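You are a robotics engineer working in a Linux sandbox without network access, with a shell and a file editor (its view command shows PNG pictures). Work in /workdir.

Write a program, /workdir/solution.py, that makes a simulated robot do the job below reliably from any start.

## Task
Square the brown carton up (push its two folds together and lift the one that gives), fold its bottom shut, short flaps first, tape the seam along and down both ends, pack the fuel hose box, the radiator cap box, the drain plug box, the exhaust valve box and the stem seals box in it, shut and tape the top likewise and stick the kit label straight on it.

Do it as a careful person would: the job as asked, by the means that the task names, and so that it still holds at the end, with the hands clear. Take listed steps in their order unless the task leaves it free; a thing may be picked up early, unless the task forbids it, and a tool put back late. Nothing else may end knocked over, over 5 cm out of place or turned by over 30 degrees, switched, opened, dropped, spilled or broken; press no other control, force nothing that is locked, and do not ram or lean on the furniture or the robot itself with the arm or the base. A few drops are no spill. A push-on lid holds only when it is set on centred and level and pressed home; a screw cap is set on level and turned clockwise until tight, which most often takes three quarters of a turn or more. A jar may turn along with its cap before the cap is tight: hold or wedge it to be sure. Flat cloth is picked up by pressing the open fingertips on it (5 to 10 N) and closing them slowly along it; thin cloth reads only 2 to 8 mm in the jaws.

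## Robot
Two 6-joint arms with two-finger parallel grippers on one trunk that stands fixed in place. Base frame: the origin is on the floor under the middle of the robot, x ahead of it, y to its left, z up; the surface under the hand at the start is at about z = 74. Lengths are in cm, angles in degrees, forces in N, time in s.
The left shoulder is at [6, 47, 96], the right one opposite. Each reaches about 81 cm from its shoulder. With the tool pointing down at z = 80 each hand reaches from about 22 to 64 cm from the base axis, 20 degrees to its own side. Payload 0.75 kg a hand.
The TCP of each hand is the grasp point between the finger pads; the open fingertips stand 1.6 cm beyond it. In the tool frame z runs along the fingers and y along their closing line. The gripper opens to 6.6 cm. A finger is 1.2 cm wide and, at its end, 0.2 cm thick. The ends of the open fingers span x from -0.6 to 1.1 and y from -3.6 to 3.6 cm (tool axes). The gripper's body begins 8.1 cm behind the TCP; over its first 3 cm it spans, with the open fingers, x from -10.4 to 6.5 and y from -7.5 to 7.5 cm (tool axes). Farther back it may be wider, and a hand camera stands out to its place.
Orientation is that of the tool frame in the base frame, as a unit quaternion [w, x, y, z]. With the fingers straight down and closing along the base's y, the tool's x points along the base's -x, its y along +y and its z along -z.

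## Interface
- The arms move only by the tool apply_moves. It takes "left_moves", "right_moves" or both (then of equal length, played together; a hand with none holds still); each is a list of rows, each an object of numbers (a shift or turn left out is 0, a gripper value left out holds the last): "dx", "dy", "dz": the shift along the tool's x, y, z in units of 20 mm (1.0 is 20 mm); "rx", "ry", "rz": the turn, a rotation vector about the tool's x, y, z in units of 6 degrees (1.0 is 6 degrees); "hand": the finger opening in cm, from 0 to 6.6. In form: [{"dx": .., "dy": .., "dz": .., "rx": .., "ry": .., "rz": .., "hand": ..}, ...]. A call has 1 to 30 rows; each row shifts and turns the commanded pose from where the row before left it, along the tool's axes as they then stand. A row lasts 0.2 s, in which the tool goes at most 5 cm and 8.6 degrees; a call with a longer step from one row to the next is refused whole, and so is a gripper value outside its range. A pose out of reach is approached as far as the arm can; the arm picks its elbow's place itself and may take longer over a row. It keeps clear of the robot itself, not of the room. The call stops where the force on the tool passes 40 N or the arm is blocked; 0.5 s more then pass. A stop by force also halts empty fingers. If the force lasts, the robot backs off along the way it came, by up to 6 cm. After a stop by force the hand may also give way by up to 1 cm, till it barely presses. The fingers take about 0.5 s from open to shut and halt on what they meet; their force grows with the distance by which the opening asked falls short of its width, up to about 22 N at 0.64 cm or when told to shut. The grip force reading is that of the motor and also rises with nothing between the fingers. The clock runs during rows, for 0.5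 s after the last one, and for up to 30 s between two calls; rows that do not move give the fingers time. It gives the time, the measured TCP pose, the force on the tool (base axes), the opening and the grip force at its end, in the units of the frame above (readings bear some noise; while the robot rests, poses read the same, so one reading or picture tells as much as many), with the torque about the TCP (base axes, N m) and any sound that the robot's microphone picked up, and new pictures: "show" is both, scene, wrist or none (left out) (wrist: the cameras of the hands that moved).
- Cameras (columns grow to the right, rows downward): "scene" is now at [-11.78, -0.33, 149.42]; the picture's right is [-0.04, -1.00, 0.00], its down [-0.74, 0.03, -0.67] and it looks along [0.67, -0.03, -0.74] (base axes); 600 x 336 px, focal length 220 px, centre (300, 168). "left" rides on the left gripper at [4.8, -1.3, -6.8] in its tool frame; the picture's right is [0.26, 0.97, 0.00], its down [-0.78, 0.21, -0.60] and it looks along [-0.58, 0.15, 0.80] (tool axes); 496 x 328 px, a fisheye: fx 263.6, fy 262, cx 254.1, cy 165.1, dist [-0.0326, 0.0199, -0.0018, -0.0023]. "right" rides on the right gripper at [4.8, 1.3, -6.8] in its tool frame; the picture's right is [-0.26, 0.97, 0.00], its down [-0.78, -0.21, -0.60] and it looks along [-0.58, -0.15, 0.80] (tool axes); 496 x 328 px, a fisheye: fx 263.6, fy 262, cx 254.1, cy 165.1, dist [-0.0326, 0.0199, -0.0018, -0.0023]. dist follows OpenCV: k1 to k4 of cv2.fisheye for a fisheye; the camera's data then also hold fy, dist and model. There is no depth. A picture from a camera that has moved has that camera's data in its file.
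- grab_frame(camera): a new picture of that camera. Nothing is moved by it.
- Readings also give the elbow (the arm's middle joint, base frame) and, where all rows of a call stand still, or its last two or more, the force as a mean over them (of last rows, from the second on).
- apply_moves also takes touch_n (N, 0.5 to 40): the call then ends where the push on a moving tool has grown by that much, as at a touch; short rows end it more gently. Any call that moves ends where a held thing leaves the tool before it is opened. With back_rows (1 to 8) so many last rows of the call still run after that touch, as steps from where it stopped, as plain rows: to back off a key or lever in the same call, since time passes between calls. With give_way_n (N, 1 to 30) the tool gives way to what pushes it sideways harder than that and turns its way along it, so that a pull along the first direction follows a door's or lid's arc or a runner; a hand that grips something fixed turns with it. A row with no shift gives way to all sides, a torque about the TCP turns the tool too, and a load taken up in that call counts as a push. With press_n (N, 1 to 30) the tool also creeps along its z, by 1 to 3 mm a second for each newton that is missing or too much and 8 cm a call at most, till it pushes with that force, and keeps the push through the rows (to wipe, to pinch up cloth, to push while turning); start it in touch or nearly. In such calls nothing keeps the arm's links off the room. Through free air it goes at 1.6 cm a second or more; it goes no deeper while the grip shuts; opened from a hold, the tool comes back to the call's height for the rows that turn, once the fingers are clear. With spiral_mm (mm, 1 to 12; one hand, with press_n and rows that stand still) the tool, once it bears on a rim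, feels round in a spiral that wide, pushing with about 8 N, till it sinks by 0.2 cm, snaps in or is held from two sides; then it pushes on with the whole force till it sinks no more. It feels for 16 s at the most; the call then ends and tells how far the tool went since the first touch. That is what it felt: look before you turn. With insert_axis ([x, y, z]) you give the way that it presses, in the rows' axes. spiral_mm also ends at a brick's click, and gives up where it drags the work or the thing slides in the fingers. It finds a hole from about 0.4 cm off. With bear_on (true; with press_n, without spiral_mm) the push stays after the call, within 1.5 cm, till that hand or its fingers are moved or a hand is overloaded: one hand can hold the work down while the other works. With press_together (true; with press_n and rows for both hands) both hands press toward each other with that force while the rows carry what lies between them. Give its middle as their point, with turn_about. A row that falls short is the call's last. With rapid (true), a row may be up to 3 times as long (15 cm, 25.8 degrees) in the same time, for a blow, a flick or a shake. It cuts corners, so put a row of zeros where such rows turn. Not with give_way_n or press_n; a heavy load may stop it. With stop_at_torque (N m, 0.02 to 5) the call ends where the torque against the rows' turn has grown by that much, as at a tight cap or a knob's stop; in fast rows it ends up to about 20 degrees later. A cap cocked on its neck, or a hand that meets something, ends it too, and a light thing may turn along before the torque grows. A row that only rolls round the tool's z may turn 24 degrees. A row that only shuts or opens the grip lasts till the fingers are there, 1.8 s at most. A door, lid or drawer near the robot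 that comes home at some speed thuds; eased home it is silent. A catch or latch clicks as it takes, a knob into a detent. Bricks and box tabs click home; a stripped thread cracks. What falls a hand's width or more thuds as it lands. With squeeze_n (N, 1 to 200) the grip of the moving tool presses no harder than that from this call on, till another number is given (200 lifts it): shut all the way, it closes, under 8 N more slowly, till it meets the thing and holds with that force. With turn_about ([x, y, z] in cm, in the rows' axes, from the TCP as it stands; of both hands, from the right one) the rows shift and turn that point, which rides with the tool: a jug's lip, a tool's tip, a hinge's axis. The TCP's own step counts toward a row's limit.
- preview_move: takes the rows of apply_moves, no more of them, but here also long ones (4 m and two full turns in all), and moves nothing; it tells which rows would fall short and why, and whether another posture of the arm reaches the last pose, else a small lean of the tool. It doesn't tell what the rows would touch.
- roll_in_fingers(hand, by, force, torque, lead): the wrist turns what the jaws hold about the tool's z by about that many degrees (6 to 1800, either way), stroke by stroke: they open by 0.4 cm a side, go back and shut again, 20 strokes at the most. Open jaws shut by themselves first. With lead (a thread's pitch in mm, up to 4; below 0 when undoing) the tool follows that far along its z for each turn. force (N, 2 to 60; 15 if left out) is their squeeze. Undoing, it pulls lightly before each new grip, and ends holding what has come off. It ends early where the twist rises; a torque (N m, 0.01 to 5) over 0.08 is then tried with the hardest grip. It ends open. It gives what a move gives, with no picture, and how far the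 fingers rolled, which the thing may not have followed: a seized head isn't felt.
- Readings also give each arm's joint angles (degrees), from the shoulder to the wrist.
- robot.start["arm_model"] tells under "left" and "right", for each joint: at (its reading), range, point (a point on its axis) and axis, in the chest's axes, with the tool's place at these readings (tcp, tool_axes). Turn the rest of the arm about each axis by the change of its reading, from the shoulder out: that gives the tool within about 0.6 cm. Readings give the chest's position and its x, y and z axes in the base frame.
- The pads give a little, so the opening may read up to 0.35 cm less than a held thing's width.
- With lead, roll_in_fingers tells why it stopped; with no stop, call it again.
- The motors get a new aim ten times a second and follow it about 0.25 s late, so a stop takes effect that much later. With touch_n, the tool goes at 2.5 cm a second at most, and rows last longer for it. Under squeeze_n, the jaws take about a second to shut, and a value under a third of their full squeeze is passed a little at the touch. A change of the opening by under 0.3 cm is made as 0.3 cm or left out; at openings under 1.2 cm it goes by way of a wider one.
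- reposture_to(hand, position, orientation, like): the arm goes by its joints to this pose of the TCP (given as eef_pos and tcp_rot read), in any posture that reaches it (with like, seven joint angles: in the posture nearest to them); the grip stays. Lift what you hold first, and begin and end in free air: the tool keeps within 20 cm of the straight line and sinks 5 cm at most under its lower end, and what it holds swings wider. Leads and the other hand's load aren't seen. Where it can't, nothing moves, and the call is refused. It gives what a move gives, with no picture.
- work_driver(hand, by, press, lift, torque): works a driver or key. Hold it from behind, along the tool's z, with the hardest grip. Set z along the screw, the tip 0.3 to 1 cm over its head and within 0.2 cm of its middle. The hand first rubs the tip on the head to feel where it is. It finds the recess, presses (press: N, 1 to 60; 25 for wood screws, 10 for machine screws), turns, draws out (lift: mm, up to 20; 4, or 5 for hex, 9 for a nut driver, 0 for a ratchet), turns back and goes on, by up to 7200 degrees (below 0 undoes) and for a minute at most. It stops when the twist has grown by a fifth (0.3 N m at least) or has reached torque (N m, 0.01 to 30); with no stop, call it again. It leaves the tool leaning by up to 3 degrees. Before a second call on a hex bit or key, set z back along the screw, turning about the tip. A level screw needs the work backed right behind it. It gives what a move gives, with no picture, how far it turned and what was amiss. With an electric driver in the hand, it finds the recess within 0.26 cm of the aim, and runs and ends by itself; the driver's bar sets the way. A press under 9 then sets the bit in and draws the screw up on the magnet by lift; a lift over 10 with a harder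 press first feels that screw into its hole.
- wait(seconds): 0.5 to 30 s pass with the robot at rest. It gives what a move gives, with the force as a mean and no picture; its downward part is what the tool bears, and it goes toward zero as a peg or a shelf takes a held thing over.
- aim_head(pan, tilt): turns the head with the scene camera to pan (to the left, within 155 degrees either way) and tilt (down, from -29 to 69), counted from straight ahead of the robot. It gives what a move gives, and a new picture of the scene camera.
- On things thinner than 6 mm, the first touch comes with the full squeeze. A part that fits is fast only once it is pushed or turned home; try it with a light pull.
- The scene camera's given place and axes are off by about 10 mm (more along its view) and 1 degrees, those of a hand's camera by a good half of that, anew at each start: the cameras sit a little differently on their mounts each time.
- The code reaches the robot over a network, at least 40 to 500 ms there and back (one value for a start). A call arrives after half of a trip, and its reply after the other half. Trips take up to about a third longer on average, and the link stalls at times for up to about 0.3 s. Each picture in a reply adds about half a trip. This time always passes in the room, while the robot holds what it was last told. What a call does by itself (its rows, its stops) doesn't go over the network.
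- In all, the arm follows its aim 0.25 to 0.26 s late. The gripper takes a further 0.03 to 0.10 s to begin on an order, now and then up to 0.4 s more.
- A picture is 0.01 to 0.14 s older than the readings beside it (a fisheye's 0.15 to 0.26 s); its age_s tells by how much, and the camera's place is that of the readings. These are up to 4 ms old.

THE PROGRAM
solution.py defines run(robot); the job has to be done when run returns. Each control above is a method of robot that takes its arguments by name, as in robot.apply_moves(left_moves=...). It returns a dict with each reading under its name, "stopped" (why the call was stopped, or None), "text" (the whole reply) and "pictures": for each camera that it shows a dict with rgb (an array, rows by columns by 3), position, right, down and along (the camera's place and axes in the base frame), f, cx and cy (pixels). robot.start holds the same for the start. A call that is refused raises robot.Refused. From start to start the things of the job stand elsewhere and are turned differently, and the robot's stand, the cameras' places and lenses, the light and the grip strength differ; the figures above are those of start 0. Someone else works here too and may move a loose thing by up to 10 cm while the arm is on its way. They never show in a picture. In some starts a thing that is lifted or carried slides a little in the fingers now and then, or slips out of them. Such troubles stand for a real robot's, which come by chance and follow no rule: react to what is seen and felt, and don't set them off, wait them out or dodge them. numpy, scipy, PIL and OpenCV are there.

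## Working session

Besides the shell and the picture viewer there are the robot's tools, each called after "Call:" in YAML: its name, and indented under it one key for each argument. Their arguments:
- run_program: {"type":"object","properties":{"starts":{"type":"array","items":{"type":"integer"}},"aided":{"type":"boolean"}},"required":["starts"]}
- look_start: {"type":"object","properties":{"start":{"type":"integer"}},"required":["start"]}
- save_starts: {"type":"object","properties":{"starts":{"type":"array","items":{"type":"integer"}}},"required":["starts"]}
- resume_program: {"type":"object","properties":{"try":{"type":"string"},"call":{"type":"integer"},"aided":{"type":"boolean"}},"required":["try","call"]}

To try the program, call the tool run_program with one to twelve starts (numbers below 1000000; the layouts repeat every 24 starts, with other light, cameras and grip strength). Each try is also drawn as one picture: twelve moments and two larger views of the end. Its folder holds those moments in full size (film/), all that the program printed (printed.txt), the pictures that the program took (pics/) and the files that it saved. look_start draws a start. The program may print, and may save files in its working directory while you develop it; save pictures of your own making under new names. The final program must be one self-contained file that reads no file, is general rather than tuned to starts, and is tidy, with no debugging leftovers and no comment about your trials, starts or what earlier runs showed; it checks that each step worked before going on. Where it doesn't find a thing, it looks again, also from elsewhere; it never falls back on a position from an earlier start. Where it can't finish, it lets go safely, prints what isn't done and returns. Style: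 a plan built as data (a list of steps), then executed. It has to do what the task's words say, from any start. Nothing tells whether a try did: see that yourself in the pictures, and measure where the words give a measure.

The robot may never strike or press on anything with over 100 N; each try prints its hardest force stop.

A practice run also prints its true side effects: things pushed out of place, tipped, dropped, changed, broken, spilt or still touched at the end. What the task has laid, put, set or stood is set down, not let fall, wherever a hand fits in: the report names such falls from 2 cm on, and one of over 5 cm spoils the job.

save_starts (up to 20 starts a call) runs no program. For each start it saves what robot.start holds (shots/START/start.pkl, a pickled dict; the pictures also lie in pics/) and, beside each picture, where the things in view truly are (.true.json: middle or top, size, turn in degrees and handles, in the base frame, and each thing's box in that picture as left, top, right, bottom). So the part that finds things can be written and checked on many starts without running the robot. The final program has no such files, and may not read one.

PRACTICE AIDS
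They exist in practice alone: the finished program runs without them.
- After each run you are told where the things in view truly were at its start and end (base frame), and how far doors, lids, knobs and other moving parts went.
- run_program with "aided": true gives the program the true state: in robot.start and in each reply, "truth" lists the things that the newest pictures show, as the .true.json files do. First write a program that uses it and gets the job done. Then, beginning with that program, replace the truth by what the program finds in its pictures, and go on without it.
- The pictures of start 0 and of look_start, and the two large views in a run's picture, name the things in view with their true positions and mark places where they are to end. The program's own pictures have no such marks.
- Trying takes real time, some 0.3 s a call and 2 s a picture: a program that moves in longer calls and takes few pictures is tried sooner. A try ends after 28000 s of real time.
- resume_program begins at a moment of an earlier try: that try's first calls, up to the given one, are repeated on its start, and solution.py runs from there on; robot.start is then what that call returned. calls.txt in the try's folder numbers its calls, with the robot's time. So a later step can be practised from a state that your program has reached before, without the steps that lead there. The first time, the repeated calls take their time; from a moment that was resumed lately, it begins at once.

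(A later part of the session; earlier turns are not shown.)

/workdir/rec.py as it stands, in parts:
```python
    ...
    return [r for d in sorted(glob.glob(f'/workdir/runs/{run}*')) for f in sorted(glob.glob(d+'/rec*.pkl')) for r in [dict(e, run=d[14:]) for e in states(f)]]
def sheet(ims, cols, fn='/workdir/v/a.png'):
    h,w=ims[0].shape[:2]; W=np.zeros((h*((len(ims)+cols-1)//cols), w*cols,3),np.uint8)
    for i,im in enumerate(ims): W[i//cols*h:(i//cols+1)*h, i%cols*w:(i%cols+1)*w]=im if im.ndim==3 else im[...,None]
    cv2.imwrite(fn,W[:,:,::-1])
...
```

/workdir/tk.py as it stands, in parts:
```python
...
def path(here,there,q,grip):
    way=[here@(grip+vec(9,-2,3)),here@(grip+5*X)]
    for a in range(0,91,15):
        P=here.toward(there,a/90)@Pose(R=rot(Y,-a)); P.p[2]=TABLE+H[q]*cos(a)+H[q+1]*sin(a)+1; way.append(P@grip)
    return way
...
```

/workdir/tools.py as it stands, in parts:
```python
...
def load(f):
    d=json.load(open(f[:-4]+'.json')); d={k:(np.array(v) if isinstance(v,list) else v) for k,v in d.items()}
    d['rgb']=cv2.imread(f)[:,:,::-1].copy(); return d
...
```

Call:
run_program:
  starts: [4992,4993,4994,4999,5000,5001,5002,5004]

```text
start 4992: the program ran to its end; ended at 1180 s after 604 calls; force stops 0; side effects: none; picture: runs/134_start4992/film.png
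truly, at the start (base frame, cm): brown carton middle [28.2, 3.3, 74.2], turned -86.0 degrees; fuel hose box middle [32.9, 42.8, 76.0], turned -5.0 degrees; brown carton inside top [23.7, 3.0, 82.8], turned -86.0 degrees; radiator cap box middle [38.2, 30.0, 76.0], turned -171.0 degrees; drain plug box middle [27.4, 25.6, 75.3], turned -78.0 degrees; exhaust valve box middle [51.4, -2.0, 75.4], turned -96.0 degrees; stem seals box middle [52.0, 32.1, 75.1], turned -68.0 degrees; kit label middle [43.5, -40.1, 81.5], turned -114.0 degrees; brown carton left wall middle [28.0, 6.8, 74.9], turned to 2.0 degrees (shut 90.0, open 0.0); brown carton left bottom flap middle [19.0, 6.3, 74.9], turned to 0.0 degrees (shut 90.0, open 0.0); brown carton left top flap middle [36.9, 7.4, 74.9], turned to 0.0 degrees (shut 90.0, open 0.0); brown carton back wall middle [29.2, -13.6, 75.2], turned to 178.0 degrees (shut 90.0, open 0.0); brown carton front bottom flap middle [18.8, 2.7, 74.2], turned to 0.0 degrees (shut 90.0, open 0.0); brown carton front top flap middle [37.5, 3.9, 74.2], turned to 0.0 degrees (shut 90.0, open 0.0); brown carton back bottom flap middle [19.9, -14.2, 75.2], turned to 0.0 degrees (shut 90.0, open 0.0); brown carton back top flap middle [38.6, -13.1, 75.2], turned to 0.0 degrees (shut 90.0, open 0.0)
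truly, at the end (base frame, cm): brown carton middle [39.5, -2.5, 79.2], turned -38.0 degrees; fuel hose box middle [32.2, -9.4, 76.5], turned 51.0 degrees; brown carton inside top [34.1, -9.3, 74.8], turned -38.0 degrees; radiator cap box middle [27.4, -5.5, 79.3], turned -128.0 degrees; drain plug box middle [27.3, -5.6, 76.0], turned -128.0 degrees; exhaust valve box middle [35.9, -11.8, 76.0], turned -129.0 degrees; stem seals box middle [32.6, -9.6, 79.6], turned -129.0 degrees; kit label middle [30.6, -12.2, 84.5], turned -126.0 degrees; brown carton back top flap middle [31.1, -12.5, 84.3], turned to 90.1 degrees (shut 90.0, open 0.0); red tape gun middle [27.8, -44.1, 76.9], turned 98.0 degrees; brown carton right top flap middle [40.2, -14.0, 83.9], turned to 89.9 degrees (shut 90.0, open 0.0); brown carton back wall middle [28.5, -15.9, 79.2], turned to 88.7 degrees (shut 90.0, open 0.0); label feeder middle [45.9, -41.2, 77.7], turned -114.0 degrees; brown carton right wall middle [43.6, -16.7, 79.2], turned to 91.3 degrees (shut 90.0, open 0.0); brown carton front top flap middle [36.8, -5.9, 84.3], turned to 90.2 degrees (shut 90.0, open 0.0); brown carton left top flap middle [27.7, -4.4, 83.9], turned to 89.9 degrees (shut 90.0, open 0.0)
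truly, parts that move: brown carton left wall turns from 90 (shut) to 0 (open) degrees: 2 at the start, 2 to 114.8 on the way, 91.3 at the end; brown carton left bottom flap turns from 90 (shut) to 0 (open) degrees: 0 at the start, -11.1 to 166.2 on the way, 89.7 at the end; brown carton left top flap turns from 90 (shut) to 0 (open) degrees: 0 at the start, -67 to 96.3 on the way, 89.9 at the end; brown carton back wall turns from 90 (shut) to 0 (open) degrees: 178 at the start, 65.2 to 178 on the way, 88.7 at the end; brown carton front bottom flap turns from 90 (shut) to 0 (open) degrees: 0 at the start, -1.5 to 90.6 on the way, 90 at the end; brown carton front top flap turns from 90 (shut) to 0 (open) degrees: 0 at the start, -64.2 to 90.3 on the way, 90.2 at the end; brown carton back bottom flap turns from 90 (shut) to 0 (open) degrees: 0 at the start, -4.6 to 90.5 on the way, 90 at the end; brown carton back top flap turns from 90 (shut) to 0 (open) degrees: 0 at the start, -60.4 to 90.4 on the way, 90.1 at the end
The job is done.

start 4993: the program ran to its end; ended at 1174 s after 575 calls; force stops 0; side effects: none; picture: runs/134_start4993/film.png
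truly, at the start (base frame, cm): brown carton middle [45.4, -4.6, 74.2], turned -104.0 degrees; fuel hose box middle [43.6, 32.1, 76.0], turned -37.0 degrees; brown carton inside top [41.0, -3.5, 82.8], turned -104.0 degrees; radiator cap box middle [38.1, 45.1, 76.0], turned 112.0 degrees; drain plug box middle [34.7, 22.9, 75.3], turned 1.0 degrees; exhaust valve box middle [52.3, 15.8, 75.4], turned 106.0 degrees; stem seals box middle [31.3, 31.8, 75.1], turned 11.0 degrees; kit label middle [55.9, -44.1, 81.5], turned -66.0 degrees; brown carton back bottom flap middle [32.2, -18.8, 75.2], turned to 0.0 degrees (shut 90.0, open 0.0); brown carton front bottom flap middle [36.3, -2.3, 74.2], turned to 0.0 degrees (shut 90.0, open 0.0); brown carton left bottom flap middle [37.5, 1.0, 74.9], turned to 0.0 degrees (shut 90.0, open 0.0); brown carton back wall middle [41.4, -21.1, 75.2], turned to 178.0 degrees (shut 90.0, open 0.0); brown carton left wall middle [46.2, -1.1, 74.9], turned to 2.0 degrees (shut 90.0, open 0.0); brown carton back top flap middle [50.5, -23.3, 75.2], turned to 0.0 degrees (shut 90.0, open 0.0); brown carton front top flap middle [54.5, -6.8, 74.2], turned to 0.0 degrees (shut 90.0, open 0.0); brown carton left top flap middle [54.9, -3.3, 74.9], turned to 0.0 degrees (shut 90.0, open 0.0)
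truly, at the end (base frame, cm): brown carton middle [41.2, -2.2, 79.2], turned -43.0 degrees; fuel hose box middle [33.8, -9.0, 76.5], turned 48.0 degrees; brown carton inside top [35.3, -8.6, 74.8], turned -43.0 degrees; radiator cap box middle [29.1, -4.8, 79.3], turned -133.0 degrees; drain plug box middle [29.3, -4.9, 76.0], turned 47.0 degrees; exhaust valve box middle [37.5, -12.4, 76.1], turned -132.0 degrees; stem seals box middle [34.3, -9.3, 79.6], turned 47.0 degrees; kit label middle [32.4, -12.0, 84.5], turned -133.0 degrees; brown carton back top flap middle [32.7, -12.1, 84.3], turned to 90.2 degrees (shut 90.0, open 0.0); brown carton right top flap middle [41.2, -14.2, 83.4], turned to 97.0 degrees (shut 90.0, open 0.0); brown carton back wall middle [29.7, -15.3, 79.2], turned to 91.5 degrees (shut 90.0, open 0.0); red tape gun middle [37.5, -47.3, 76.9], turned 70.0 degrees; brown carton right wall middle [44.4, -17.0, 79.2], turned to 88.5 degrees (shut 90.0, open 0.0); brown carton front top flap middle [38.3, -5.4, 84.3], turned to 90.2 degrees (shut 90.0, open 0.0); brown carton left top flap middle [29.7, -3.4, 83.9], turned to 89.9 degrees (shut 90.0, open 0.0); brown carton right bottom flap middle [41.2, -14.2, 74.5], turned to 89.7 degrees (shut 90.0, open 0.0)
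truly, parts that move: brown carton back bottom flap turns from 90 (shut) to 0 (open) degrees: 0 at the start, -4.8 to 90.5 on the way, 90 at the end; brown carton front bottom flap turns from 90 (shut) to 0 (open) degrees: 0 at the start, -1.5 to 90.8 on the way, 90 at the end; brown carton left bottom flap turns from 90 (shut) to 0 (open) degrees: 0 at the start, -10.5 to 168.5 on the way, 89.7 at the end; brown carton back wall turns from 90 (shut) to 0 (open) degrees: 178 at the start, 67.8 to 178 on the way, 91.5 at the end; brown carton left wall turns from 90 (shut) to 0 (open) degrees: 2 at the start, 2 to 112.2 on the way, 88.5 at the end; brown carton back top flap turns from 90 (shut) to 0 (open) degrees: 0 at the start, -60 to 90.5 on the way, 90.2 at the end; brown carton front top flap turns from 90 (shut) to 0 (open) degrees: 0 at the start, -56.4 to 90.3 on the way, 90.2 at the end; brown carton left top flap turns from 90 (shut) to 0 (open) degrees: 0 at the start, -62.8 to 99.4 on the way, 89.9 at the end
The job is done.

start 4994: the program ran to its end; ended at 1264 s after 563 calls; force stops 0; side effects: none; picture: runs/134_start4994/film.png
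truly, at the start (base frame, cm): brown carton middle [47.2, 3.3, 74.2], turned -96.0 degrees; fuel hose box middle [49.7, 32.6, 76.0], turned -1.0 degrees; brown carton inside top [42.7, 3.8, 82.8], turned -96.0 degrees; radiator cap box middle [42.2, 21.4, 76.0], turned -96.0 degrees; drain plug box middle [32.1, 23.6, 75.3], turned -151.0 degrees; exhaust valve box middle [61.5, 33.3, 75.4], turned -142.0 degrees; stem seals box middle [51.0, 25.0, 75.1], turned 68.0 degrees; kit label middle [58.5, -45.5, 81.5], turned -90.0 degrees; brown carton back bottom flap middle [36.0, -12.6, 75.2], turned to 0.0 degrees (shut 90.0, open 0.0); brown carton back wall middle [45.3, -13.6, 75.2], turned to 178.0 degrees (shut 90.0, open 0.0); brown carton front bottom flap middle [37.8, 4.3, 74.2], turned to 0.0 degrees (shut 90.0, open 0.0); brown carton left bottom flap middle [38.6, 7.8, 74.9], turned to 0.0 degrees (shut 90.0, open 0.0); brown carton left wall middle [47.5, 6.8, 74.9], turned to 2.0 degrees (shut 90.0, open 0.0); brown carton back top flap middle [54.6, -14.6, 75.2], turned to 0.0 degrees (shut 90.0, open 0.0); brown carton front top flap middle [56.5, 2.2, 74.2], turned to 0.0 degrees (shut 90.0, open 0.0); brown carton left top flap middle [56.5, 5.8, 74.9], turned to 0.0 degrees (shut 90.0, open 0.0)
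truly, at the end (base frame, cm): brown carton middle [40.3, -2.5, 79.2], turned -39.0 degrees; fuel hose box middle [33.5, -9.8, 76.5], turned 51.0 degrees; brown carton inside top [34.8, -9.2, 74.8], turned -39.0 degrees; radiator cap box middle [28.6, -5.6, 79.3], turned -130.0 degrees; drain plug box middle [28.9, -5.6, 76.0], turned -129.0 degrees; exhaust valve box middle [37.4, -12.7, 76.1], turned -129.0 degrees; stem seals box middle [34.0, -10.1, 79.6], turned 50.0 degrees; kit label middle [32.1, -12.7, 84.5], turned -132.0 degrees; brown carton back top flap middle [32.6, -13.0, 84.3], turned to 90.2 degrees (shut 90.0, open 0.0); brown carton right top flap middle [41.1, -14.5, 83.9], turned to 89.9 degrees (shut 90.0, open 0.0); red tape gun middle [34.9, -44.2, 76.9], turned 90.0 degrees; brown carton back wall middle [29.9, -16.4, 79.2], turned to 92.2 degrees (shut 90.0, open 0.0); brown carton right wall middle [44.5, -17.1, 79.2], turned to 87.8 degrees (shut 90.0, open 0.0); brown carton front top flap middle [37.6, -5.9, 84.3], turned to 90.2 degrees (shut 90.0, open 0.0); brown carton left top flap middle [29.1, -4.3, 83.9], turned to 89.9 degrees (shut 90.0, open 0.0); brown carton back bottom flap middle [32.6, -13.0, 74.2], turned to 90.0 degrees (shut 90.0, open 0.0)
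truly, parts that move: brown carton back bottom flap turns from 90 (shut) to 0 (open) degrees: 0 at the start, -5.1 to 90.5 on the way, 90 at the end; brown carton back wall turns from 90 (shut) to 0 (open) degrees: 178 at the start, 70.3 to 178 on the way, 92.2 at the end; brown carton front bottom flap turns from 90 (shut) to 0 (open) degrees: 0 at the start, -1.5 to 90.6 on the way, 90 at the end; brown carton left bottom flap turns from 90 (shut) to 0 (open) degrees: 0 at the start, -10.4 to 166.7 on the way, 89.7 at the end; brown carton left wall turns from 90 (shut) to 0 (open) degrees: 2 at the start, 2 to 109.7 on the way, 87.8 at the end; brown carton back top flap turns from 90 (shut) to 0 (open) degrees: 0 at the start, -61.7 to 90.3 on the way, 90.2 at the end; brown carton front top flap turns from 90 (shut) to 0 (open) degrees: 0 at the start, -59.7 to 90.3 on the way, 90.2 at the end; brown carton left top flap turns from 90 (shut) to 0 (open) degrees: 0 at the start, -63.4 to 95.4 on the way, 89.9 at the end
The job is done.

start 4999: the program ran to its end; ended at 1221 s after 575 calls; force stops 0; side effects: none; picture: runs/134_start4999/film.png
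truly, at the start (base frame, cm): brown carton middle [38.3, 6.0, 74.2], turned -65.0 degrees; fuel hose box middle [57.3, 24.3, 76.0], turned -76.0 degrees; brown carton inside top [34.3, 4.1, 82.8], turned -65.0 degrees; radiator cap box middle [27.1, 52.5, 76.0], turned 109.0 degrees; drain plug box middle [27.7, 25.7, 75.3], turned 114.0 degrees; exhaust valve box middle [38.4, 26.0, 75.4], turned -146.0 degrees; stem seals box middle [38.4, 38.0, 75.1], turned -105.0 degrees; kit label middle [66.3, -35.4, 81.5], turned -119.0 degrees; brown carton left bottom flap middle [28.7, 5.4, 74.9], turned to 0.0 degrees (shut 90.0, open 0.0); brown carton front bottom flap middle [29.8, 2.0, 74.2], turned to 0.0 degrees (shut 90.0, open 0.0); brown carton back bottom flap middle [37.0, -13.4, 75.2], turned to 0.0 degrees (shut 90.0, open 0.0); brown carton left wall middle [36.8, 9.2, 74.9], turned to 2.0 degrees (shut 90.0, open 0.0); brown carton back wall middle [45.5, -9.4, 75.2], turned to 178.0 degrees (shut 90.0, open 0.0); brown carton left top flap middle [45.0, 13.0, 74.9], turned to 0.0 degrees (shut 90.0, open 0.0); brown carton front top flap middle [46.8, 10.0, 74.2], turned to 0.0 degrees (shut 90.0, open 0.0); brown carton back top flap middle [54.0, -5.4, 75.2], turned to 0.0 degrees (shut 90.0, open 0.0)
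truly, at the end (base frame, cm): brown carton middle [39.9, -2.1, 79.2], turned -38.0 degrees; fuel hose box middle [33.0, -9.2, 76.5], turned 52.0 degrees; brown carton inside top [34.6, -8.9, 74.8], turned -38.0 degrees; radiator cap box middle [27.7, -5.3, 79.3], turned 52.0 degrees; drain plug box middle [28.4, -5.1, 76.0], turned -128.0 degrees; exhaust valve box middle [36.4, -11.7, 76.0], turned -127.0 degrees; stem seals box middle [33.3, -9.4, 79.6], turned -128.0 degrees; kit label middle [31.3, -11.8, 84.5], turned -127.0 degrees; brown carton back top flap middle [32.0, -12.5, 84.3], turned to 89.9 degrees (shut 90.0, open 0.0); brown carton right top flap middle [40.8, -13.9, 83.9], turned to 89.9 degrees (shut 90.0, open 0.0); brown carton back wall middle [29.4, -15.9, 79.2], turned to 90.9 degrees (shut 90.0, open 0.0); red tape gun middle [42.5, -42.1, 76.9], turned 91.0 degrees; brown carton right wall middle [44.2, -16.5, 79.2], turned to 89.1 degrees (shut 90.0, open 0.0); brown carton front top flap middle [37.3, -5.5, 84.3], turned to 90.2 degrees (shut 90.0, open 0.0); brown carton left top flap middle [28.5, -4.1, 83.9], turned to 89.9 degrees (shut 90.0, open 0.0); brown carton back bottom flap middle [32.0, -12.5, 74.2], turned to 90.0 degrees (shut 90.0, open 0.0)
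truly, parts that move: brown carton left bottom flap turns from 90 (shut) to 0 (open) degrees: 0 at the start, -10.6 to 164.6 on the way, 89.7 at the end; brown carton front bottom flap turns from 90 (shut) to 0 (open) degrees: 0 at the start, -1.9 to 90.9 on the way, 90 at the end; brown carton back bottom flap turns from 90 (shut) to 0 (open) degrees: 0 at the start, -5.7 to 90.7 on the way, 90 at the end; brown carton left wall turns from 90 (shut) to 0 (open) degrees: 2 at the start, 2 to 110.8 on the way, 89.1 at the end; brown carton back wall turns from 90 (shut) to 0 (open) degrees: 178 at the start, 69.2 to 178 on the way, 90.9 at the end; brown carton left top flap turns from 90 (shut) to 0 (open) degrees: 0 at the start, -66.9 to 100.3 on the way, 89.9 at the end; brown carton front top flap turns from 90 (shut) to 0 (open) degrees: 0 at the start, -60.7 to 90.3 on the way, 90.2 at the end; brown carton back top flap turns from 90 (shut) to 0 (open) degrees: 0 at the start, -63.6 to 90.4 on the way, 89.9 at the end
The job is done.

start 5000: the program ran to its end; ended at 839 s after 358 calls; force stops 0; side effects: none; picture: runs/134_start5000/film.png
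truly, at the start (base frame, cm): brown carton middle [47.9, 1.1, 74.2], turned -89.0 degrees; fuel hose box middle [54.7, 47.5, 76.0], turned -164.0 degrees; brown carton inside top [43.4, 1.0, 82.8], turned -89.0 degrees; radiator cap box middle [38.3, 34.1, 76.0], turned 63.0 degrees; drain plug box middle [39.3, 20.2, 75.3], turned -126.0 degrees; exhaust valve box middle [64.4, 30.7, 75.4], turned 114.0 degrees; stem seals box middle [68.0, 14.7, 75.1], turned -94.0 degrees; kit label middle [59.8, -43.7, 81.5], turned -95.0 degrees; brown carton back bottom flap middle [38.8, -16.1, 75.2], turned to 0.0 degrees (shut 90.0, open 0.0); brown carton front bottom flap middle [38.5, 0.9, 74.2], turned to 0.0 degrees (shut 90.0, open 0.0); brown carton back wall middle [48.2, -15.9, 75.2], turned to 178.0 degrees (shut 90.0, open 0.0); brown carton left bottom flap middle [38.8, 4.5, 74.9], turned to 0.0 degrees (shut 90.0, open 0.0); brown carton left wall middle [47.8, 4.6, 74.9], turned to 2.0 degrees (shut 90.0, open 0.0); brown carton back top flap middle [57.6, -15.7, 75.2], turned to 0.0 degrees (shut 90.0, open 0.0); brown carton front top flap middle [57.3, 1.3, 74.2], turned to 0.0 degrees (shut 90.0, open 0.0); brown carton left top flap middle [56.8, 4.8, 74.9], turned to 0.0 degrees (shut 90.0, open 0.0)
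truly, at the end (base frame, cm): brown carton middle [29.9, -16.0, 87.6], turned -35.0 degrees; fuel hose box middle [54.7, 47.5, 76.0], turned -164.0 degrees; brown carton inside top [35.0, -9.0, 92.1], turned -35.0 degrees; radiator cap box middle [39.7, 60.3, 76.0], turned 91.0 degrees; drain plug box middle [49.8, 60.7, 75.3], turned -89.0 degrees; exhaust valve box middle [38.0, 46.8, 75.4], turned 91.0 degrees; stem seals box middle [60.0, 38.6, 75.1], turned -90.0 degrees; kit label middle [59.8, -43.7, 81.5], turned -95.0 degrees; brown carton front bottom flap middle [31.9, -13.2, 95.3], turned to 53.5 degrees (shut 90.0, open 0.0); brown carton right bottom flap middle [41.7, -13.6, 91.8], turned to 97.2 degrees (shut 90.0, open 0.0); brown carton back bottom flap middle [38.5, -5.1, 95.3], turned to 53.5 degrees (shut 90.0, open 0.0); brown carton left bottom flap middle [28.7, -4.7, 91.9], turned to 96.2 degrees (shut 90.0, open 0.0); brown carton front top flap middle [30.0, -15.9, 78.3], turned to 1.7 degrees (shut 90.0, open 0.0); brown carton right top flap middle [45.1, -16.2, 78.7], turned to 0.9 degrees (shut 90.0, open 0.0); brown carton left wall middle [25.3, -2.1, 87.6], turned to 87.7 degrees (shut 90.0, open 0.0); brown carton back wall middle [40.5, -2.3, 87.6], turned to 92.3 degrees (shut 90.0, open 0.0)
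truly, parts that move: brown carton back bottom flap turns from 90 (shut) to 0 (open) degrees: 0 at the start, -5.1 to 90.5 on the way, 53.5 at the end; brown carton front bottom flap turns from 90 (shut) to 0 (open) degrees: 0 at the start, -2.1 to 90.6 on the way, 53.5 at the end; brown carton back wall turns from 90 (shut) to 0 (open) degrees: 178 at the start, 69.7 to 178 on the way, 92.3 at the end; brown carton left bottom flap turns from 90 (shut) to 0 (open) degrees: 0 at the start, -9.8 to 164.8 on the way, 96.2 at the end; brown carton left wall turns from 90 (shut) to 0 (open) degrees: 2 at the start, 2 to 110.3 on the way, 87.7 at the end; brown carton back top flap turns from 90 (shut) to 0 (open) degrees: 0 at the start, -6.3 to 2.2 on the way, 0 at the end; brown carton front top flap turns from 90 (shut) to 0 (open) degrees: 0 at the start, 0 to 9.5 on the way, 1.7 at the end; brown carton left top flap turns from 90 (shut) to 0 (open) degrees: 0 at the start, -1.1 to 0.1 on the way, -1 at the end
Trouble trying to shut and tape its bottom: the held thing slipped out.
Trouble trying to shut and tape its bottom: the tape gun cannot be seen.
Trouble trying to shut and tape its bottom: the tape gun cannot be seen.
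Trouble trying to shut and tape its bottom: the tape gun cannot be seen.
Trouble trying to shut and tape its bottom: the tape gun cannot be seen.
Trouble trying to shut and tape its bottom: the tape gun cannot be seen.
Not done: shut and tape its bottom; turn it over; pack the drain plug box; pack the exhaust valve box; pack the fuel hose box; pack the radiator cap box; pack the stem seals box; shut and tape its top; lay the label on it; press the label on; put the tape gun back.

start 5001: the program ran to its end; ended at 1188 s after 644 calls; force stops 0; side effects: none; picture: runs/134_start5001/film.png
truly, at the start (base frame, cm): brown carton middle [48.8, -0.5, 74.2], turned -95.0 degrees; fuel hose box middle [47.3, 24.7, 76.0], turned 106.0 degrees; brown carton inside top [44.3, -0.1, 82.8], turned -95.0 degrees; radiator cap box middle [53.3, 37.6, 76.0], turned 115.0 degrees; drain plug box middle [61.8, 19.3, 75.3], turned -108.0 degrees; exhaust valve box middle [34.5, 22.2, 75.4], turned 125.0 degrees; stem seals box middle [40.9, 36.3, 75.1], turned 65.0 degrees; kit label middle [51.8, -41.4, 81.5], turned -123.0 degrees; brown carton back bottom flap middle [37.8, -16.6, 75.2], turned to 0.0 degrees (shut 90.0, open 0.0); brown carton front bottom flap middle [39.4, 0.4, 74.2], turned to 0.0 degrees (shut 90.0, open 0.0); brown carton left bottom flap middle [40.1, 3.8, 74.9], turned to 0.0 degrees (shut 90.0, open 0.0); brown carton back wall middle [47.2, -17.4, 75.2], turned to 178.0 degrees (shut 90.0, open 0.0); brown carton left wall middle [49.1, 3.0, 74.9], turned to 2.0 degrees (shut 90.0, open 0.0); brown carton back top flap middle [56.5, -18.3, 75.2], turned to 0.0 degrees (shut 90.0, open 0.0); brown carton front top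 flap middle [58.1, -1.4, 74.2], turned to 0.0 degrees (shut 90.0, open 0.0); brown carton left top flap middle [58.1, 2.1, 74.9], turned to 0.0 degrees (shut 90.0, open 0.0)
truly, at the end (base frame, cm): brown carton middle [41.0, -2.1, 79.2], turned -39.0 degrees; fuel hose box middle [33.7, -8.6, 76.5], turned -129.0 degrees; brown carton inside top [35.4, -8.8, 74.8], turned -39.0 degrees; radiator cap box middle [28.6, -5.3, 79.3], turned -129.0 degrees; drain plug box middle [28.9, -5.0, 76.0], turned -130.0 degrees; exhaust valve box middle [37.1, -11.3, 76.0], turned -129.0 degrees; stem seals box middle [34.1, -9.3, 79.6], turned 50.0 degrees; kit label middle [32.1, -12.2, 84.5], turned -131.0 degrees; brown carton back top flap middle [32.8, -12.3, 84.3], turned to 90.1 degrees (shut 90.0, open 0.0); brown carton right top flap middle [41.6, -13.9, 83.9], turned to 89.9 degrees (shut 90.0, open 0.0); brown carton back wall middle [30.0, -15.6, 79.2], turned to 90.6 degrees (shut 90.0, open 0.0); red tape gun middle [35.3, -46.1, 76.9], turned 86.0 degrees; brown carton right wall middle [44.9, -16.6, 79.2], turned to 89.4 degrees (shut 90.0, open 0.0); brown carton front top flap middle [38.2, -5.4, 84.3], turned to 90.2 degrees (shut 90.0, open 0.0); brown carton left top flap middle [29.4, -3.8, 83.9], turned to 89.9 degrees (shut 90.0, open 0.0); brown carton back bottom flap middle [32.8, -12.3, 74.2], turned to 90.0 degrees (shut 90.0, open 0.0)
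truly, parts that move: brown carton back bottom flap turns from 90 (shut) to 0 (open) degrees: 0 at the start, -4.8 to 90.3 on the way, 90 at the end; brown carton front bottom flap turns from 90 (shut) to 0 (open) degrees: 0 at the start, -1.5 to 90.3 on the way, 90 at the end; brown carton left bottom flap turns from 90 (shut) to 0 (open) degrees: 0 at the start, -10.5 to 160 on the way, 89.7 at the end; brown carton back wall turns from 90 (shut) to 0 (open) degrees: 178 at the start, 63.8 to 178 on the way, 90.6 at the end; brown carton left wall turns from 90 (shut) to 0 (open) degrees: 2 at the start, 2 to 116.2 on the way, 89.4 at the end; brown carton back top flap turns from 90 (shut) to 0 (open) degrees: 0 at the start, -60.5 to 90.3 on the way, 90.1 at the end; brown carton front top flap turns from 90 (shut) to 0 (open) degrees: 0 at the start, -58.9 to 90.3 on the way, 90.2 at the end; brown carton left top flap turns from 90 (shut) to 0 (open) degrees: 0 at the start, -61.1 to 95.2 on the way, 89.9 at the end
Trouble trying to shut and tape its top: the tape does not stick.
The job is done.

start 5002: the program ran to its end; ended at 1043 s after 552 calls; force stops 0; side effects: none; picture: runs/134_start5002/film.png
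truly, at the start (base frame, cm): brown carton middle [38.5, -1.5, 74.2], turned -90.0 degrees; fuel hose box middle [57.8, 19.4, 76.0], turned -56.0 degrees; brown carton inside top [34.0, -1.5, 82.8], turned -90.0 degrees; radiator cap box middle [46.7, 39.3, 76.0], turned -6.0 degrees; drain plug box middle [28.4, 23.8, 75.3], turned 175.0 degrees; exhaust valve box middle [44.6, 22.2, 75.4], turned -15.0 degrees; stem seals box middle [30.8, 40.0, 75.1], turned -112.0 degrees; kit label middle [53.5, -50.5, 81.5], turned -90.0 degrees; brown carton front bottom flap middle [29.1, -1.5, 74.2], turned to 0.0 degrees (shut 90.0, open 0.0); brown carton left bottom flap middle [29.5, 2.0, 74.9], turned to 0.0 degrees (shut 90.0, open 0.0); brown carton back bottom flap middle [29.1, -18.5, 75.2], turned to 0.0 degrees (shut 90.0, open 0.0); brown carton left wall middle [38.5, 2.0, 74.9], turned to 2.0 degrees (shut 90.0, open 0.0); brown carton back wall middle [38.5, -18.5, 75.2], turned to 178.0 degrees (shut 90.0, open 0.0); brown carton left top flap middle [47.5, 2.0, 74.9], turned to 0.0 degrees (shut 90.0, open 0.0); brown carton front top flap middle [47.9, -1.5, 74.2], turned to 0.0 degrees (shut 90.0, open 0.0); brown carton back top flap middle [47.9, -18.5, 75.2], turned to 0.0 degrees (shut 90.0, open 0.0)
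truly, at the end (base frame, cm): brown carton middle [40.7, -2.8, 79.2], turned -40.0 degrees; fuel hose box middle [33.9, -9.7, 76.5], turned 50.0 degrees; brown carton inside top [35.2, -9.5, 74.8], turned -40.0 degrees; radiator cap box middle [29.0, -5.3, 79.3], turned 49.0 degrees; drain plug box middle [29.2, -5.5, 76.0], turned -131.0 degrees; exhaust valve box middle [37.3, -12.2, 76.0], turned 52.0 degrees; stem seals box middle [34.0, -10.2, 79.6], turned -131.0 degrees; kit label middle [31.9, -12.7, 84.5], turned -131.0 degrees; brown carton back top flap middle [32.7, -13.1, 84.3], turned to 90.2 degrees (shut 90.0, open 0.0); brown carton right top flap middle [41.3, -14.7, 83.9], turned to 90.0 degrees (shut 90.0, open 0.0); brown carton back wall middle [29.9, -16.4, 79.2], turned to 91.6 degrees (shut 90.0, open 0.0); red tape gun middle [29.8, -49.3, 76.9], turned 90.0 degrees; brown carton right wall middle [44.7, -17.4, 79.2], turned to 88.4 degrees (shut 90.0, open 0.0); brown carton front top flap middle [38.0, -6.1, 84.3], turned to 90.2 degrees (shut 90.0, open 0.0); brown carton left top flap middle [29.4, -4.5, 83.9], turned to 89.9 degrees (shut 90.0, open 0.0); brown carton back bottom flap middle [32.7, -13.1, 74.2], turned to 90.0 degrees (shut 90.0, open 0.0)
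truly, parts that move: brown carton front bottom flap turns from 90 (shut) to 0 (open) degrees: 0 at the start, -1.5 to 90.7 on the way, 90 at the end; brown carton left bottom flap turns from 90 (shut) to 0 (open) degrees: 0 at the start, -10.7 to 167.5 on the way, 89.7 at the end; brown carton back bottom flap turns from 90 (shut) to 0 (open) degrees: 0 at the start, -5.9 to 90.5 on the way, 90 at the end; brown carton left wall turns from 90 (shut) to 0 (open) degrees: 2 at the start, 2 to 108.7 on the way, 88.4 at the end; brown carton back wall turns from 90 (shut) to 0 (open) degrees: 178 at the start, 71.3 to 178 on the way, 91.6 at the end; brown carton left top flap turns from 90 (shut) to 0 (open) degrees: 0 at the start, -67.4 to 100.1 on the way, 89.9 at the end; brown carton front top flap turns from 90 (shut) to 0 (open) degrees: 0 at the start, -59.6 to 90.3 on the way, 90.2 at the end; brown carton back top flap turns from 90 (shut) to 0 (open) degrees: 0 at the start, -61.6 to 90.3 on the way, 90.2 at the end
The job is done.

start 5004: the program ran to its end; ended at 1373 s after 654 calls; force stops 0; side effects: none; picture: runs/134_start5004/film.png
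truly, at the start (base frame, cm): brown carton middle [34.4, 8.9, 74.2], turned -81.0 degrees; fuel hose box middle [46.9, 27.6, 76.0], turned 152.0 degrees; brown carton inside top [30.0, 8.2, 82.8], turned -81.0 degrees; radiator cap box middle [44.8, 45.4, 76.0], turned -115.0 degrees; drain plug box middle [32.7, 30.0, 75.3], turned -56.0 degrees; exhaust valve box middle [63.5, 33.6, 75.4], turned 7.0 degrees; stem seals box middle [59.6, 40.6, 75.1], turned 93.0 degrees; kit label middle [56.4, -36.2, 81.5], turned -105.0 degrees; brown carton back bottom flap middle [27.9, -9.3, 75.2], turned to 0.0 degrees (shut 90.0, open 0.0); brown carton front bottom flap middle [25.2, 7.4, 74.2], turned to 0.0 degrees (shut 90.0, open 0.0); brown carton back wall middle [37.1, -7.9, 75.2], turned to 178.0 degrees (shut 90.0, open 0.0); brown carton left bottom flap middle [25.0, 11.0, 74.9], turned to 0.0 degrees (shut 90.0, open 0.0); brown carton left wall middle [33.9, 12.4, 74.9], turned to 2.0 degrees (shut 90.0, open 0.0); brown carton back top flap middle [46.4, -6.4, 75.2], turned to 0.0 degrees (shut 90.0, open 0.0); brown carton front top flap middle [43.7, 10.4, 74.2], turned to 0.0 degrees (shut 90.0, open 0.0); brown carton left top flap middle [42.8, 13.8, 74.9], turned to 0.0 degrees (shut 90.0, open 0.0)
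truly, at the end (base frame, cm): brown carton middle [40.5, 4.1, 79.2], turned -40.0 degrees; fuel hose box middle [60.4, 56.0, 76.0], turned -179.0 degrees; brown carton inside top [34.9, -2.5, 74.8], turned -40.0 degrees; radiator cap box middle [44.8, 45.4, 76.0], turned -115.0 degrees; drain plug box middle [28.6, 1.4, 76.1], turned 51.0 degrees; exhaust valve box middle [70.8, 31.4, 75.4], turned 16.0 degrees; stem seals box middle [59.6, 40.6, 75.1], turned 93.0 degrees; kit label middle [56.4, -36.2, 81.5], turned -105.0 degrees; brown carton back top flap middle [28.5, -11.1, 88.1], turned to -28.3 degrees (shut 90.0, open 0.0); brown carton right top flap middle [46.2, -11.9, 87.6], turned to -30.8 degrees (shut 90.0, open 0.0); red tape gun middle [42.1, -43.0, 76.9], turned 92.0 degrees; brown carton back wall middle [29.8, -9.5, 79.2], turned to 92.1 degrees (shut 90.0, open 0.0); brown carton right wall middle [44.5, -10.5, 79.2], turned to 87.9 degrees (shut 90.0, open 0.0); label feeder middle [59.0, -36.8, 77.7], turned -105.0 degrees; brown carton right bottom flap middle [41.1, -7.9, 74.8], turned to 93.5 degrees (shut 90.0, open 0.0); brown carton back bottom flap middle [32.6, -6.2, 74.2], turned to 90.3 degrees (shut 90.0, open 0.0)
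truly, parts that move: brown carton back bottom flap turns from 90 (shut) to 0 (open) degrees: 0 at the start, -5.7 to 90.5 on the way, 90.3 at the end; brown carton front bottom flap turns from 90 (shut) to 0 (open) degrees: 0 at the start, -1.5 to 90.6 on the way, 90.3 at the end; brown carton back wall turns from 90 (shut) to 0 (open) degrees: 178 at the start, 66.6 to 178 on the way, 92.1 at the end; brown carton left bottom flap turns from 90 (shut) to 0 (open) degrees: 0 at the start, -10.5 to 166.8 on the way, 90.3 at the end; brown carton left wall turns from 90 (shut) to 0 (open) degrees: 2 at the start, 2 to 113.4 on the way, 87.9 at the end; brown carton back top flap turns from 90 (shut) to 0 (open) degrees: 0 at the start, -60.3 to 15.6 on the way, -28.3 at the end; brown carton front top flap turns from 90 (shut) to 0 (open) degrees: 0 at the start, -56.8 to 6.8 on the way, -26.5 at the end; brown carton left top flap turns from 90 (shut) to 0 (open) degrees: 0 at the start, -64.1 to 0.4 on the way, -30.3 at the end
Trouble trying to make room for the carton: the exhaust valve box could not be picked up.
Trouble trying to pack the exhaust valve box: the exhaust valve box could not be picked up.
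Trouble trying to pack the exhaust valve box: the exhaust valve box could not be picked up.
Trouble trying to pack the exhaust valve box: the exhaust valve box could not be picked up.
Trouble trying to pack the exhaust valve box: the exhaust valve box could not be picked up.
Trouble trying to pack the exhaust valve box: the exhaust valve box could not be picked up.
Trouble trying to pack the exhaust valve box: the exhaust valve box could not be picked up.
Not done: pack the exhaust valve box; pack the fuel hose box; pack the radiator cap box; pack the stem seals box; shut and tape its top; lay the label on it; press the label on; put the tape gun back.
```

```bash
cd /workdir; for d in runs/134_*; do echo "== $d"; cut -c1-170 $d/printed.txt | head -12; done; ls runs/134_start4992 runs/134_start4992/film; ls runs/134_start4992/pics | tail -4
```

```text
== runs/134_start4992
The job is done.
== runs/134_start4993
The job is done.
== runs/134_start4994
The job is done.
== runs/134_start4999
The job is done.
== runs/134_start5000
Trouble trying to shut and tape its bottom: the held thing slipped out.
Trouble trying to shut and tape its bottom: the tape gun cannot be seen.
Trouble trying to shut and tape its bottom: the tape gun cannot be seen.
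Trouble trying to shut and tape its bottom: the tape gun cannot be seen.
Trouble trying to shut and tape its bottom: the tape gun cannot be seen.
Trouble trying to shut and tape its bottom: the tape gun cannot be seen.
Not done: shut and tape its bottom; turn it over; pack the drain plug box; pack the exhaust valve box; pack the fuel hose box; pack the radiator cap box; pack the stem se
== runs/134_start5001
Trouble trying to shut and tape its top: the tape does not stick.
The job is done.
== runs/134_start5002
The job is done.
== runs/134_start5004
Trouble trying to make room for the carton: the exhaust valve box could not be picked up.
Trouble trying to pack the exhaust valve box: the exhaust valve box could not be picked up.
Trouble trying to pack the exhaust valve box: the exhaust valve box could not be picked up.
Trouble trying to pack the exhaust valve box: the exhaust valve box could not be picked up.
Trouble trying to pack the exhaust valve box: the exhaust valve box could not be picked up.
Trouble trying to pack the exhaust valve box: the exhaust valve box could not be picked up.
Trouble trying to pack the exhaust valve box: the exhaust valve box could not be picked up.
Not done: pack the exhaust valve box; pack the fuel hose box; pack the radiator cap box; pack the stem seals box; shut and tape its top; lay the label on it; press the la
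runs/134_start4992:
calls.txt
film
film.png
pics
printed.txt
solution.py

runs/134_start4992/film:
00_0s.png
01_351s.png
02_569s.png
03_734s.png
04_903s.png
05_1001s.png
06_1025s.png
07_1052s.png
08_1097s.png
09_1128s.png
10_1180s.png
11_1180s.png
632_scene.json
632_scene.png
633_scene.json
633_scene.png
```

View /workdir/runs/134_start5000/film.png

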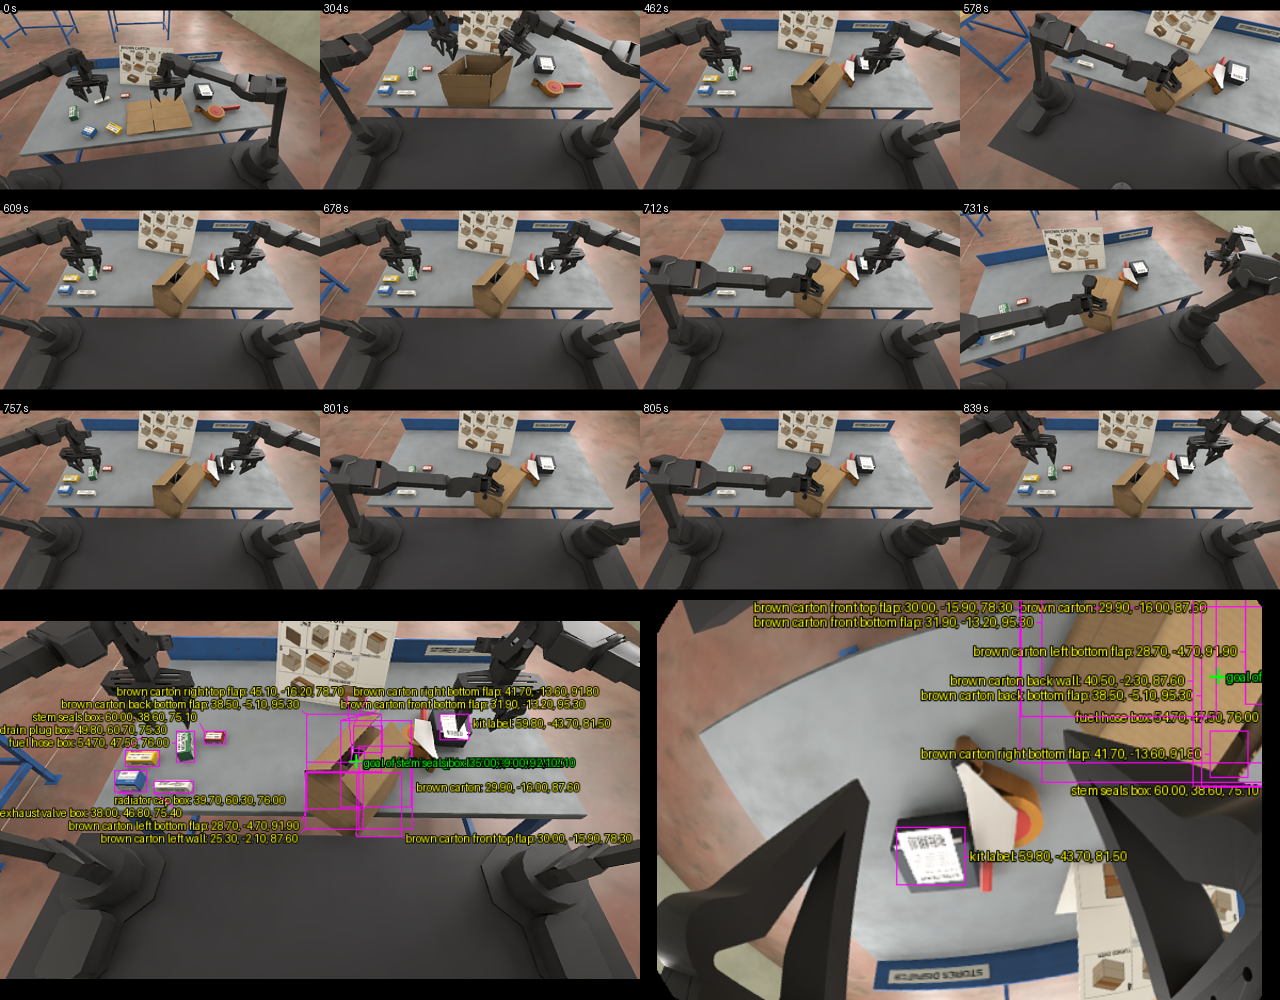

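```bash
cd /workdir && grep -n -i "left the\|stop" runs/134_start5000/calls.txt | cut -c1-150; sed -n 1,3p runs/134_start5000/calls.txt; cat at.py; sed -n 40,110p runs/134_start5004/calls.txt | cut -c1-60 | tr '\n' ';' | sed 's/  */ /g'
```

```text
1 1.3 s aim_head
2 2.8 s reposture_to
3 4.6 s reposture_to
#!/usr/bin/env python3
# at.py RUN:CALL:cam[:step] ...: the recorded picture of that camera at or before a call (step -1: the one before, 1: the next)
from rec import *
ims=[]
for a in sys.argv[1:]:
    run,call,cam,*st=a.split(':'); cam={'s':'scene','l':'left','r':'right'}[cam]
    R=[r for r in recs(run) if cam in r['pics'] and r['run']==run]; i=max(i for i,r in enumerate(R) if r['n']<=int(call))+int(st[0] if st else 0); r=R[i]; im=r['pics'][cam]['rgb']
    im=cv2.resize(im[40:260,140:460] if cam=='scene' else im[::-1,::-1],(400,275),interpolation=cv2.INTER_CUBIC); cv2.putText(im,f'{run[4:]} {r["n"]} {r["kind"]}',(3,12),0,.4,(255,255,0)); ims.append(im)
sheet(ims,min(3,len(ims)))
40 85.2 s grab_frame;41 85.8 s grab_frame;42 92.2 s apply_moves;43 92.4 s grab_frame;44 94.3 s apply_moves;45 95.8 s apply_moves;46 98.5 s apply_moves;47 99.8 s apply_moves;48 105.6 s apply_moves;49 106.9 s apply_moves;50 107.8 s apply_moves;51 108.8 s apply_moves;52 110.1 s apply_moves;53 114.0 s apply_moves;54 114.2 s grab_frame;55 120.3 s apply_moves;56 120.5 s grab_frame;57 122.4 s apply_moves;58 123.9 s apply_moves;59 126.4 s apply_moves;60 127.7 s apply_moves;61 133.7 s apply_moves;62 135.1 s apply_moves;63 136.4 s apply_moves;64 137.3 s apply_moves;65 138.7 s apply_moves;66 142.8 s apply_moves;67 143.0 s grab_frame;68 149.3 s apply_moves;69 149.5 s grab_frame;70 151.3 s apply_moves;71 152.8 s apply_moves;72 158.7 s apply_moves;73 160.5 s apply_moves;74 164.3 s apply_moves;75 165.6 s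 apply_moves;76 166.5 s apply_moves;77 168.8 s apply_moves;78 174.8 s apply_moves;79 175.0 s grab_frame;80 178.7 s apply_moves;81 178.9 s grab_frame;82 180.8 s apply_moves;83 182.3 s apply_moves;84 184.8 s apply_moves;85 186.2 s apply_moves;86 189.7 s apply_moves;87 191.0 s apply_moves;88 192.1 s apply_moves;89 193.5 s apply_moves;90 194.8 s apply_moves;91 198.8 s apply_moves;92 199.0 s grab_frame;93 203.7 s apply_moves;94 203.9 s grab_frame;95 207.6 s apply_moves;96 207.8 s grab_frame;97 212.5 s apply_moves;98 212.7 s grab_frame;99 216.4 s apply_moves;100 216.6 s grab_frame;101 221.3 s apply_moves;102 221.5 s grab_frame;103 225.2 s apply_moves;104 225.4 s grab_frame;105 230.1 s apply_moves;106 230.2 s grab_frame;107 233.9 s apply_moves;108 234.2 s grab_frame;109 238.9 s apply_moves;110 239.1 s grab_frame;
```

```bash
cd /workdir && cat > pm.py <<'EOF'
#!/usr/bin/env python3
# pm.py RUN N N ...: the program's pictures nearest to these numbers -> v/a.png
import sys,glob,cv2,numpy as np,os
fs={int(os.path.basename(f).split('_')[0]):f for f in glob.glob(f'/workdir/runs/{sys.argv[1]}/pics/*.png')}
ims=[]
for n in sys.argv[2:]:
    k=min(fs,key=lambda k:abs(k-int(n))); im=cv2.imread(fs[k]); im=cv2.resize(im[20:260,110:490] if 'scene' in fs[k] else im[::-1,::-1],(420,272),interpolation=cv2.INTER_CUBIC)
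    cv2.putText(im,os.path.basename(fs[k]),(3,12),0,.45,(0,255,255)); ims.append(im)
while len(ims)%3 and len(ims)>3: ims.append(ims[0]*0)
cv2.imwrite('/workdir/v/a.png',np.vstack([np.hstack(ims[i:i+3]) for i in range(0,len(ims),3)]))
EOF
chmod +x pm.py; ls runs/134_start5004/pics | grep png | sed -n 15,45p | tr '\n' ' '; ./pm.py 134_start5004 39 67 69 79 81 92 94 96 98
```

```text
039_right.png 042_right.png 044_right.png 047_scene.png 050_scene.png 051_scene.png 052_scene.png 055_left.png 069_scene.png 072_left.png 086_scene.png 088_left.png 101_scene.png 103_left.png 116_scene.png 118_left.png 120_scene.png 122_left.png 124_scene.png 126_left.png 128_scene.png 130_left.png 132_scene.png 134_left.png 136_scene.png 138_left.png 140_scene.png 150_scene.png 152_left.png 164_scene.png 166_left.png 
```

View /workdir/v/a.png

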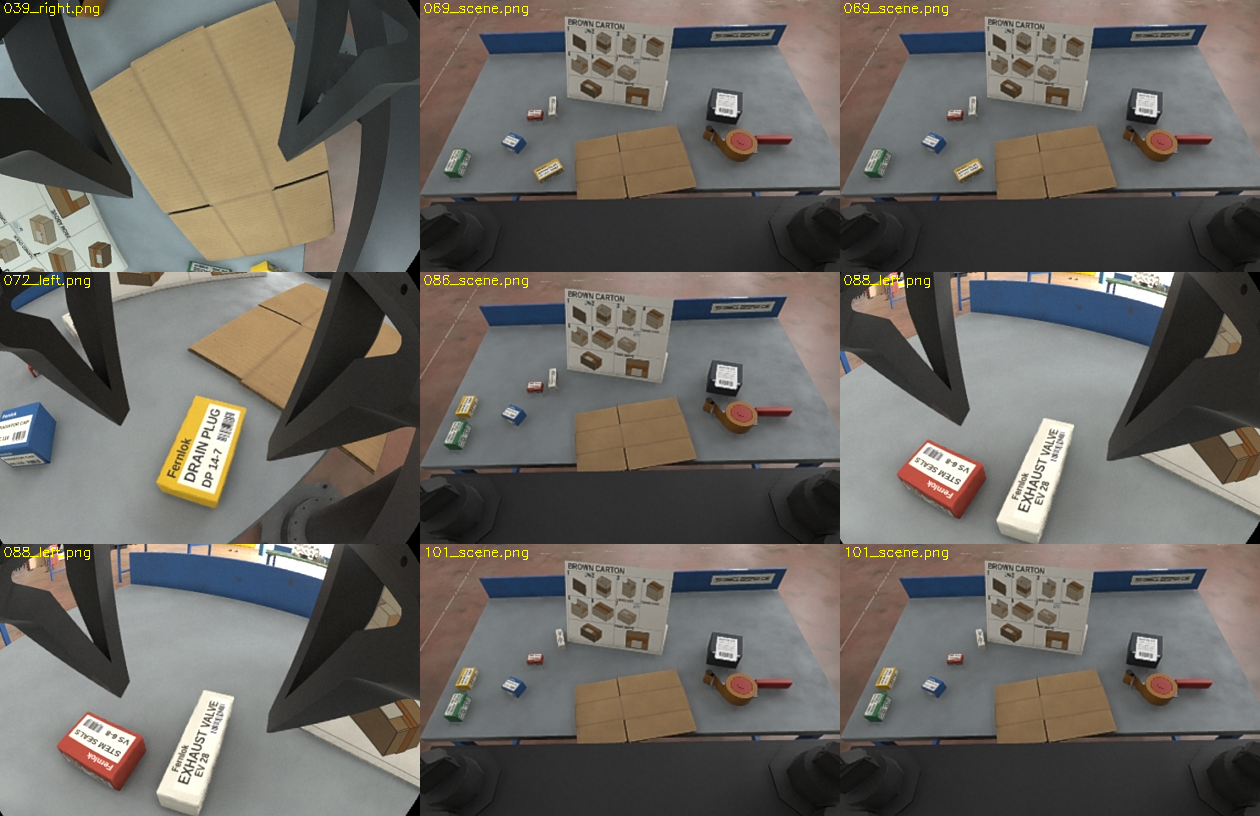

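```bash
cd /workdir && ./pm.py 134_start5004 103 116 118 122 152 166; ls runs/134_start5004/pics | grep png | sed -n 46,75p | tr '\n' ' '; python3 -c "
import json
for n in ('103','118','122','152','166'): d=json.load(open(f'runs/134_start5004/pics/{n}_left.json')); print(n,d['position'],d['along'])
print(d.keys())"
```

```text
178_scene.png 180_scene.png 182_scene.png 187_scene.png 188_scene.png 190_scene.png 195_scene.png 199_scene.png 201_scene.png 208_scene.png 211_scene.png 218_scene.png 219_scene.png 222_scene.png 228_scene.png 230_scene.png 233_scene.png 236_scene.png 245_scene.png 249_scene.png 255_scene.png 257_right.png 263_right.png 264_scene.png 265_scene.png 269_right.png 270_scene.png 271_scene.png 279_scene.png 280_right.png 103 [37.35, 64.31, 93.9] [0.2761, 0.2801, -0.9194]
118 [44.17, 42.09, 92.38] [0.1509, 0.5877, -0.7949]
122 [44.17, 42.08, 92.47] [0.1535, 0.5878, -0.7943]
152 [27.44, 61.95, 93.34] [0.5767, 0.1825, -0.7963]
166 [27.75, 53.54, 93.33] [0.5753, 0.1836, -0.7971]
dict_keys(['position', 'right', 'down', 'along', 'f', 'cx', 'cy', 'fy', 'dist', 'model', 'age_s'])
```

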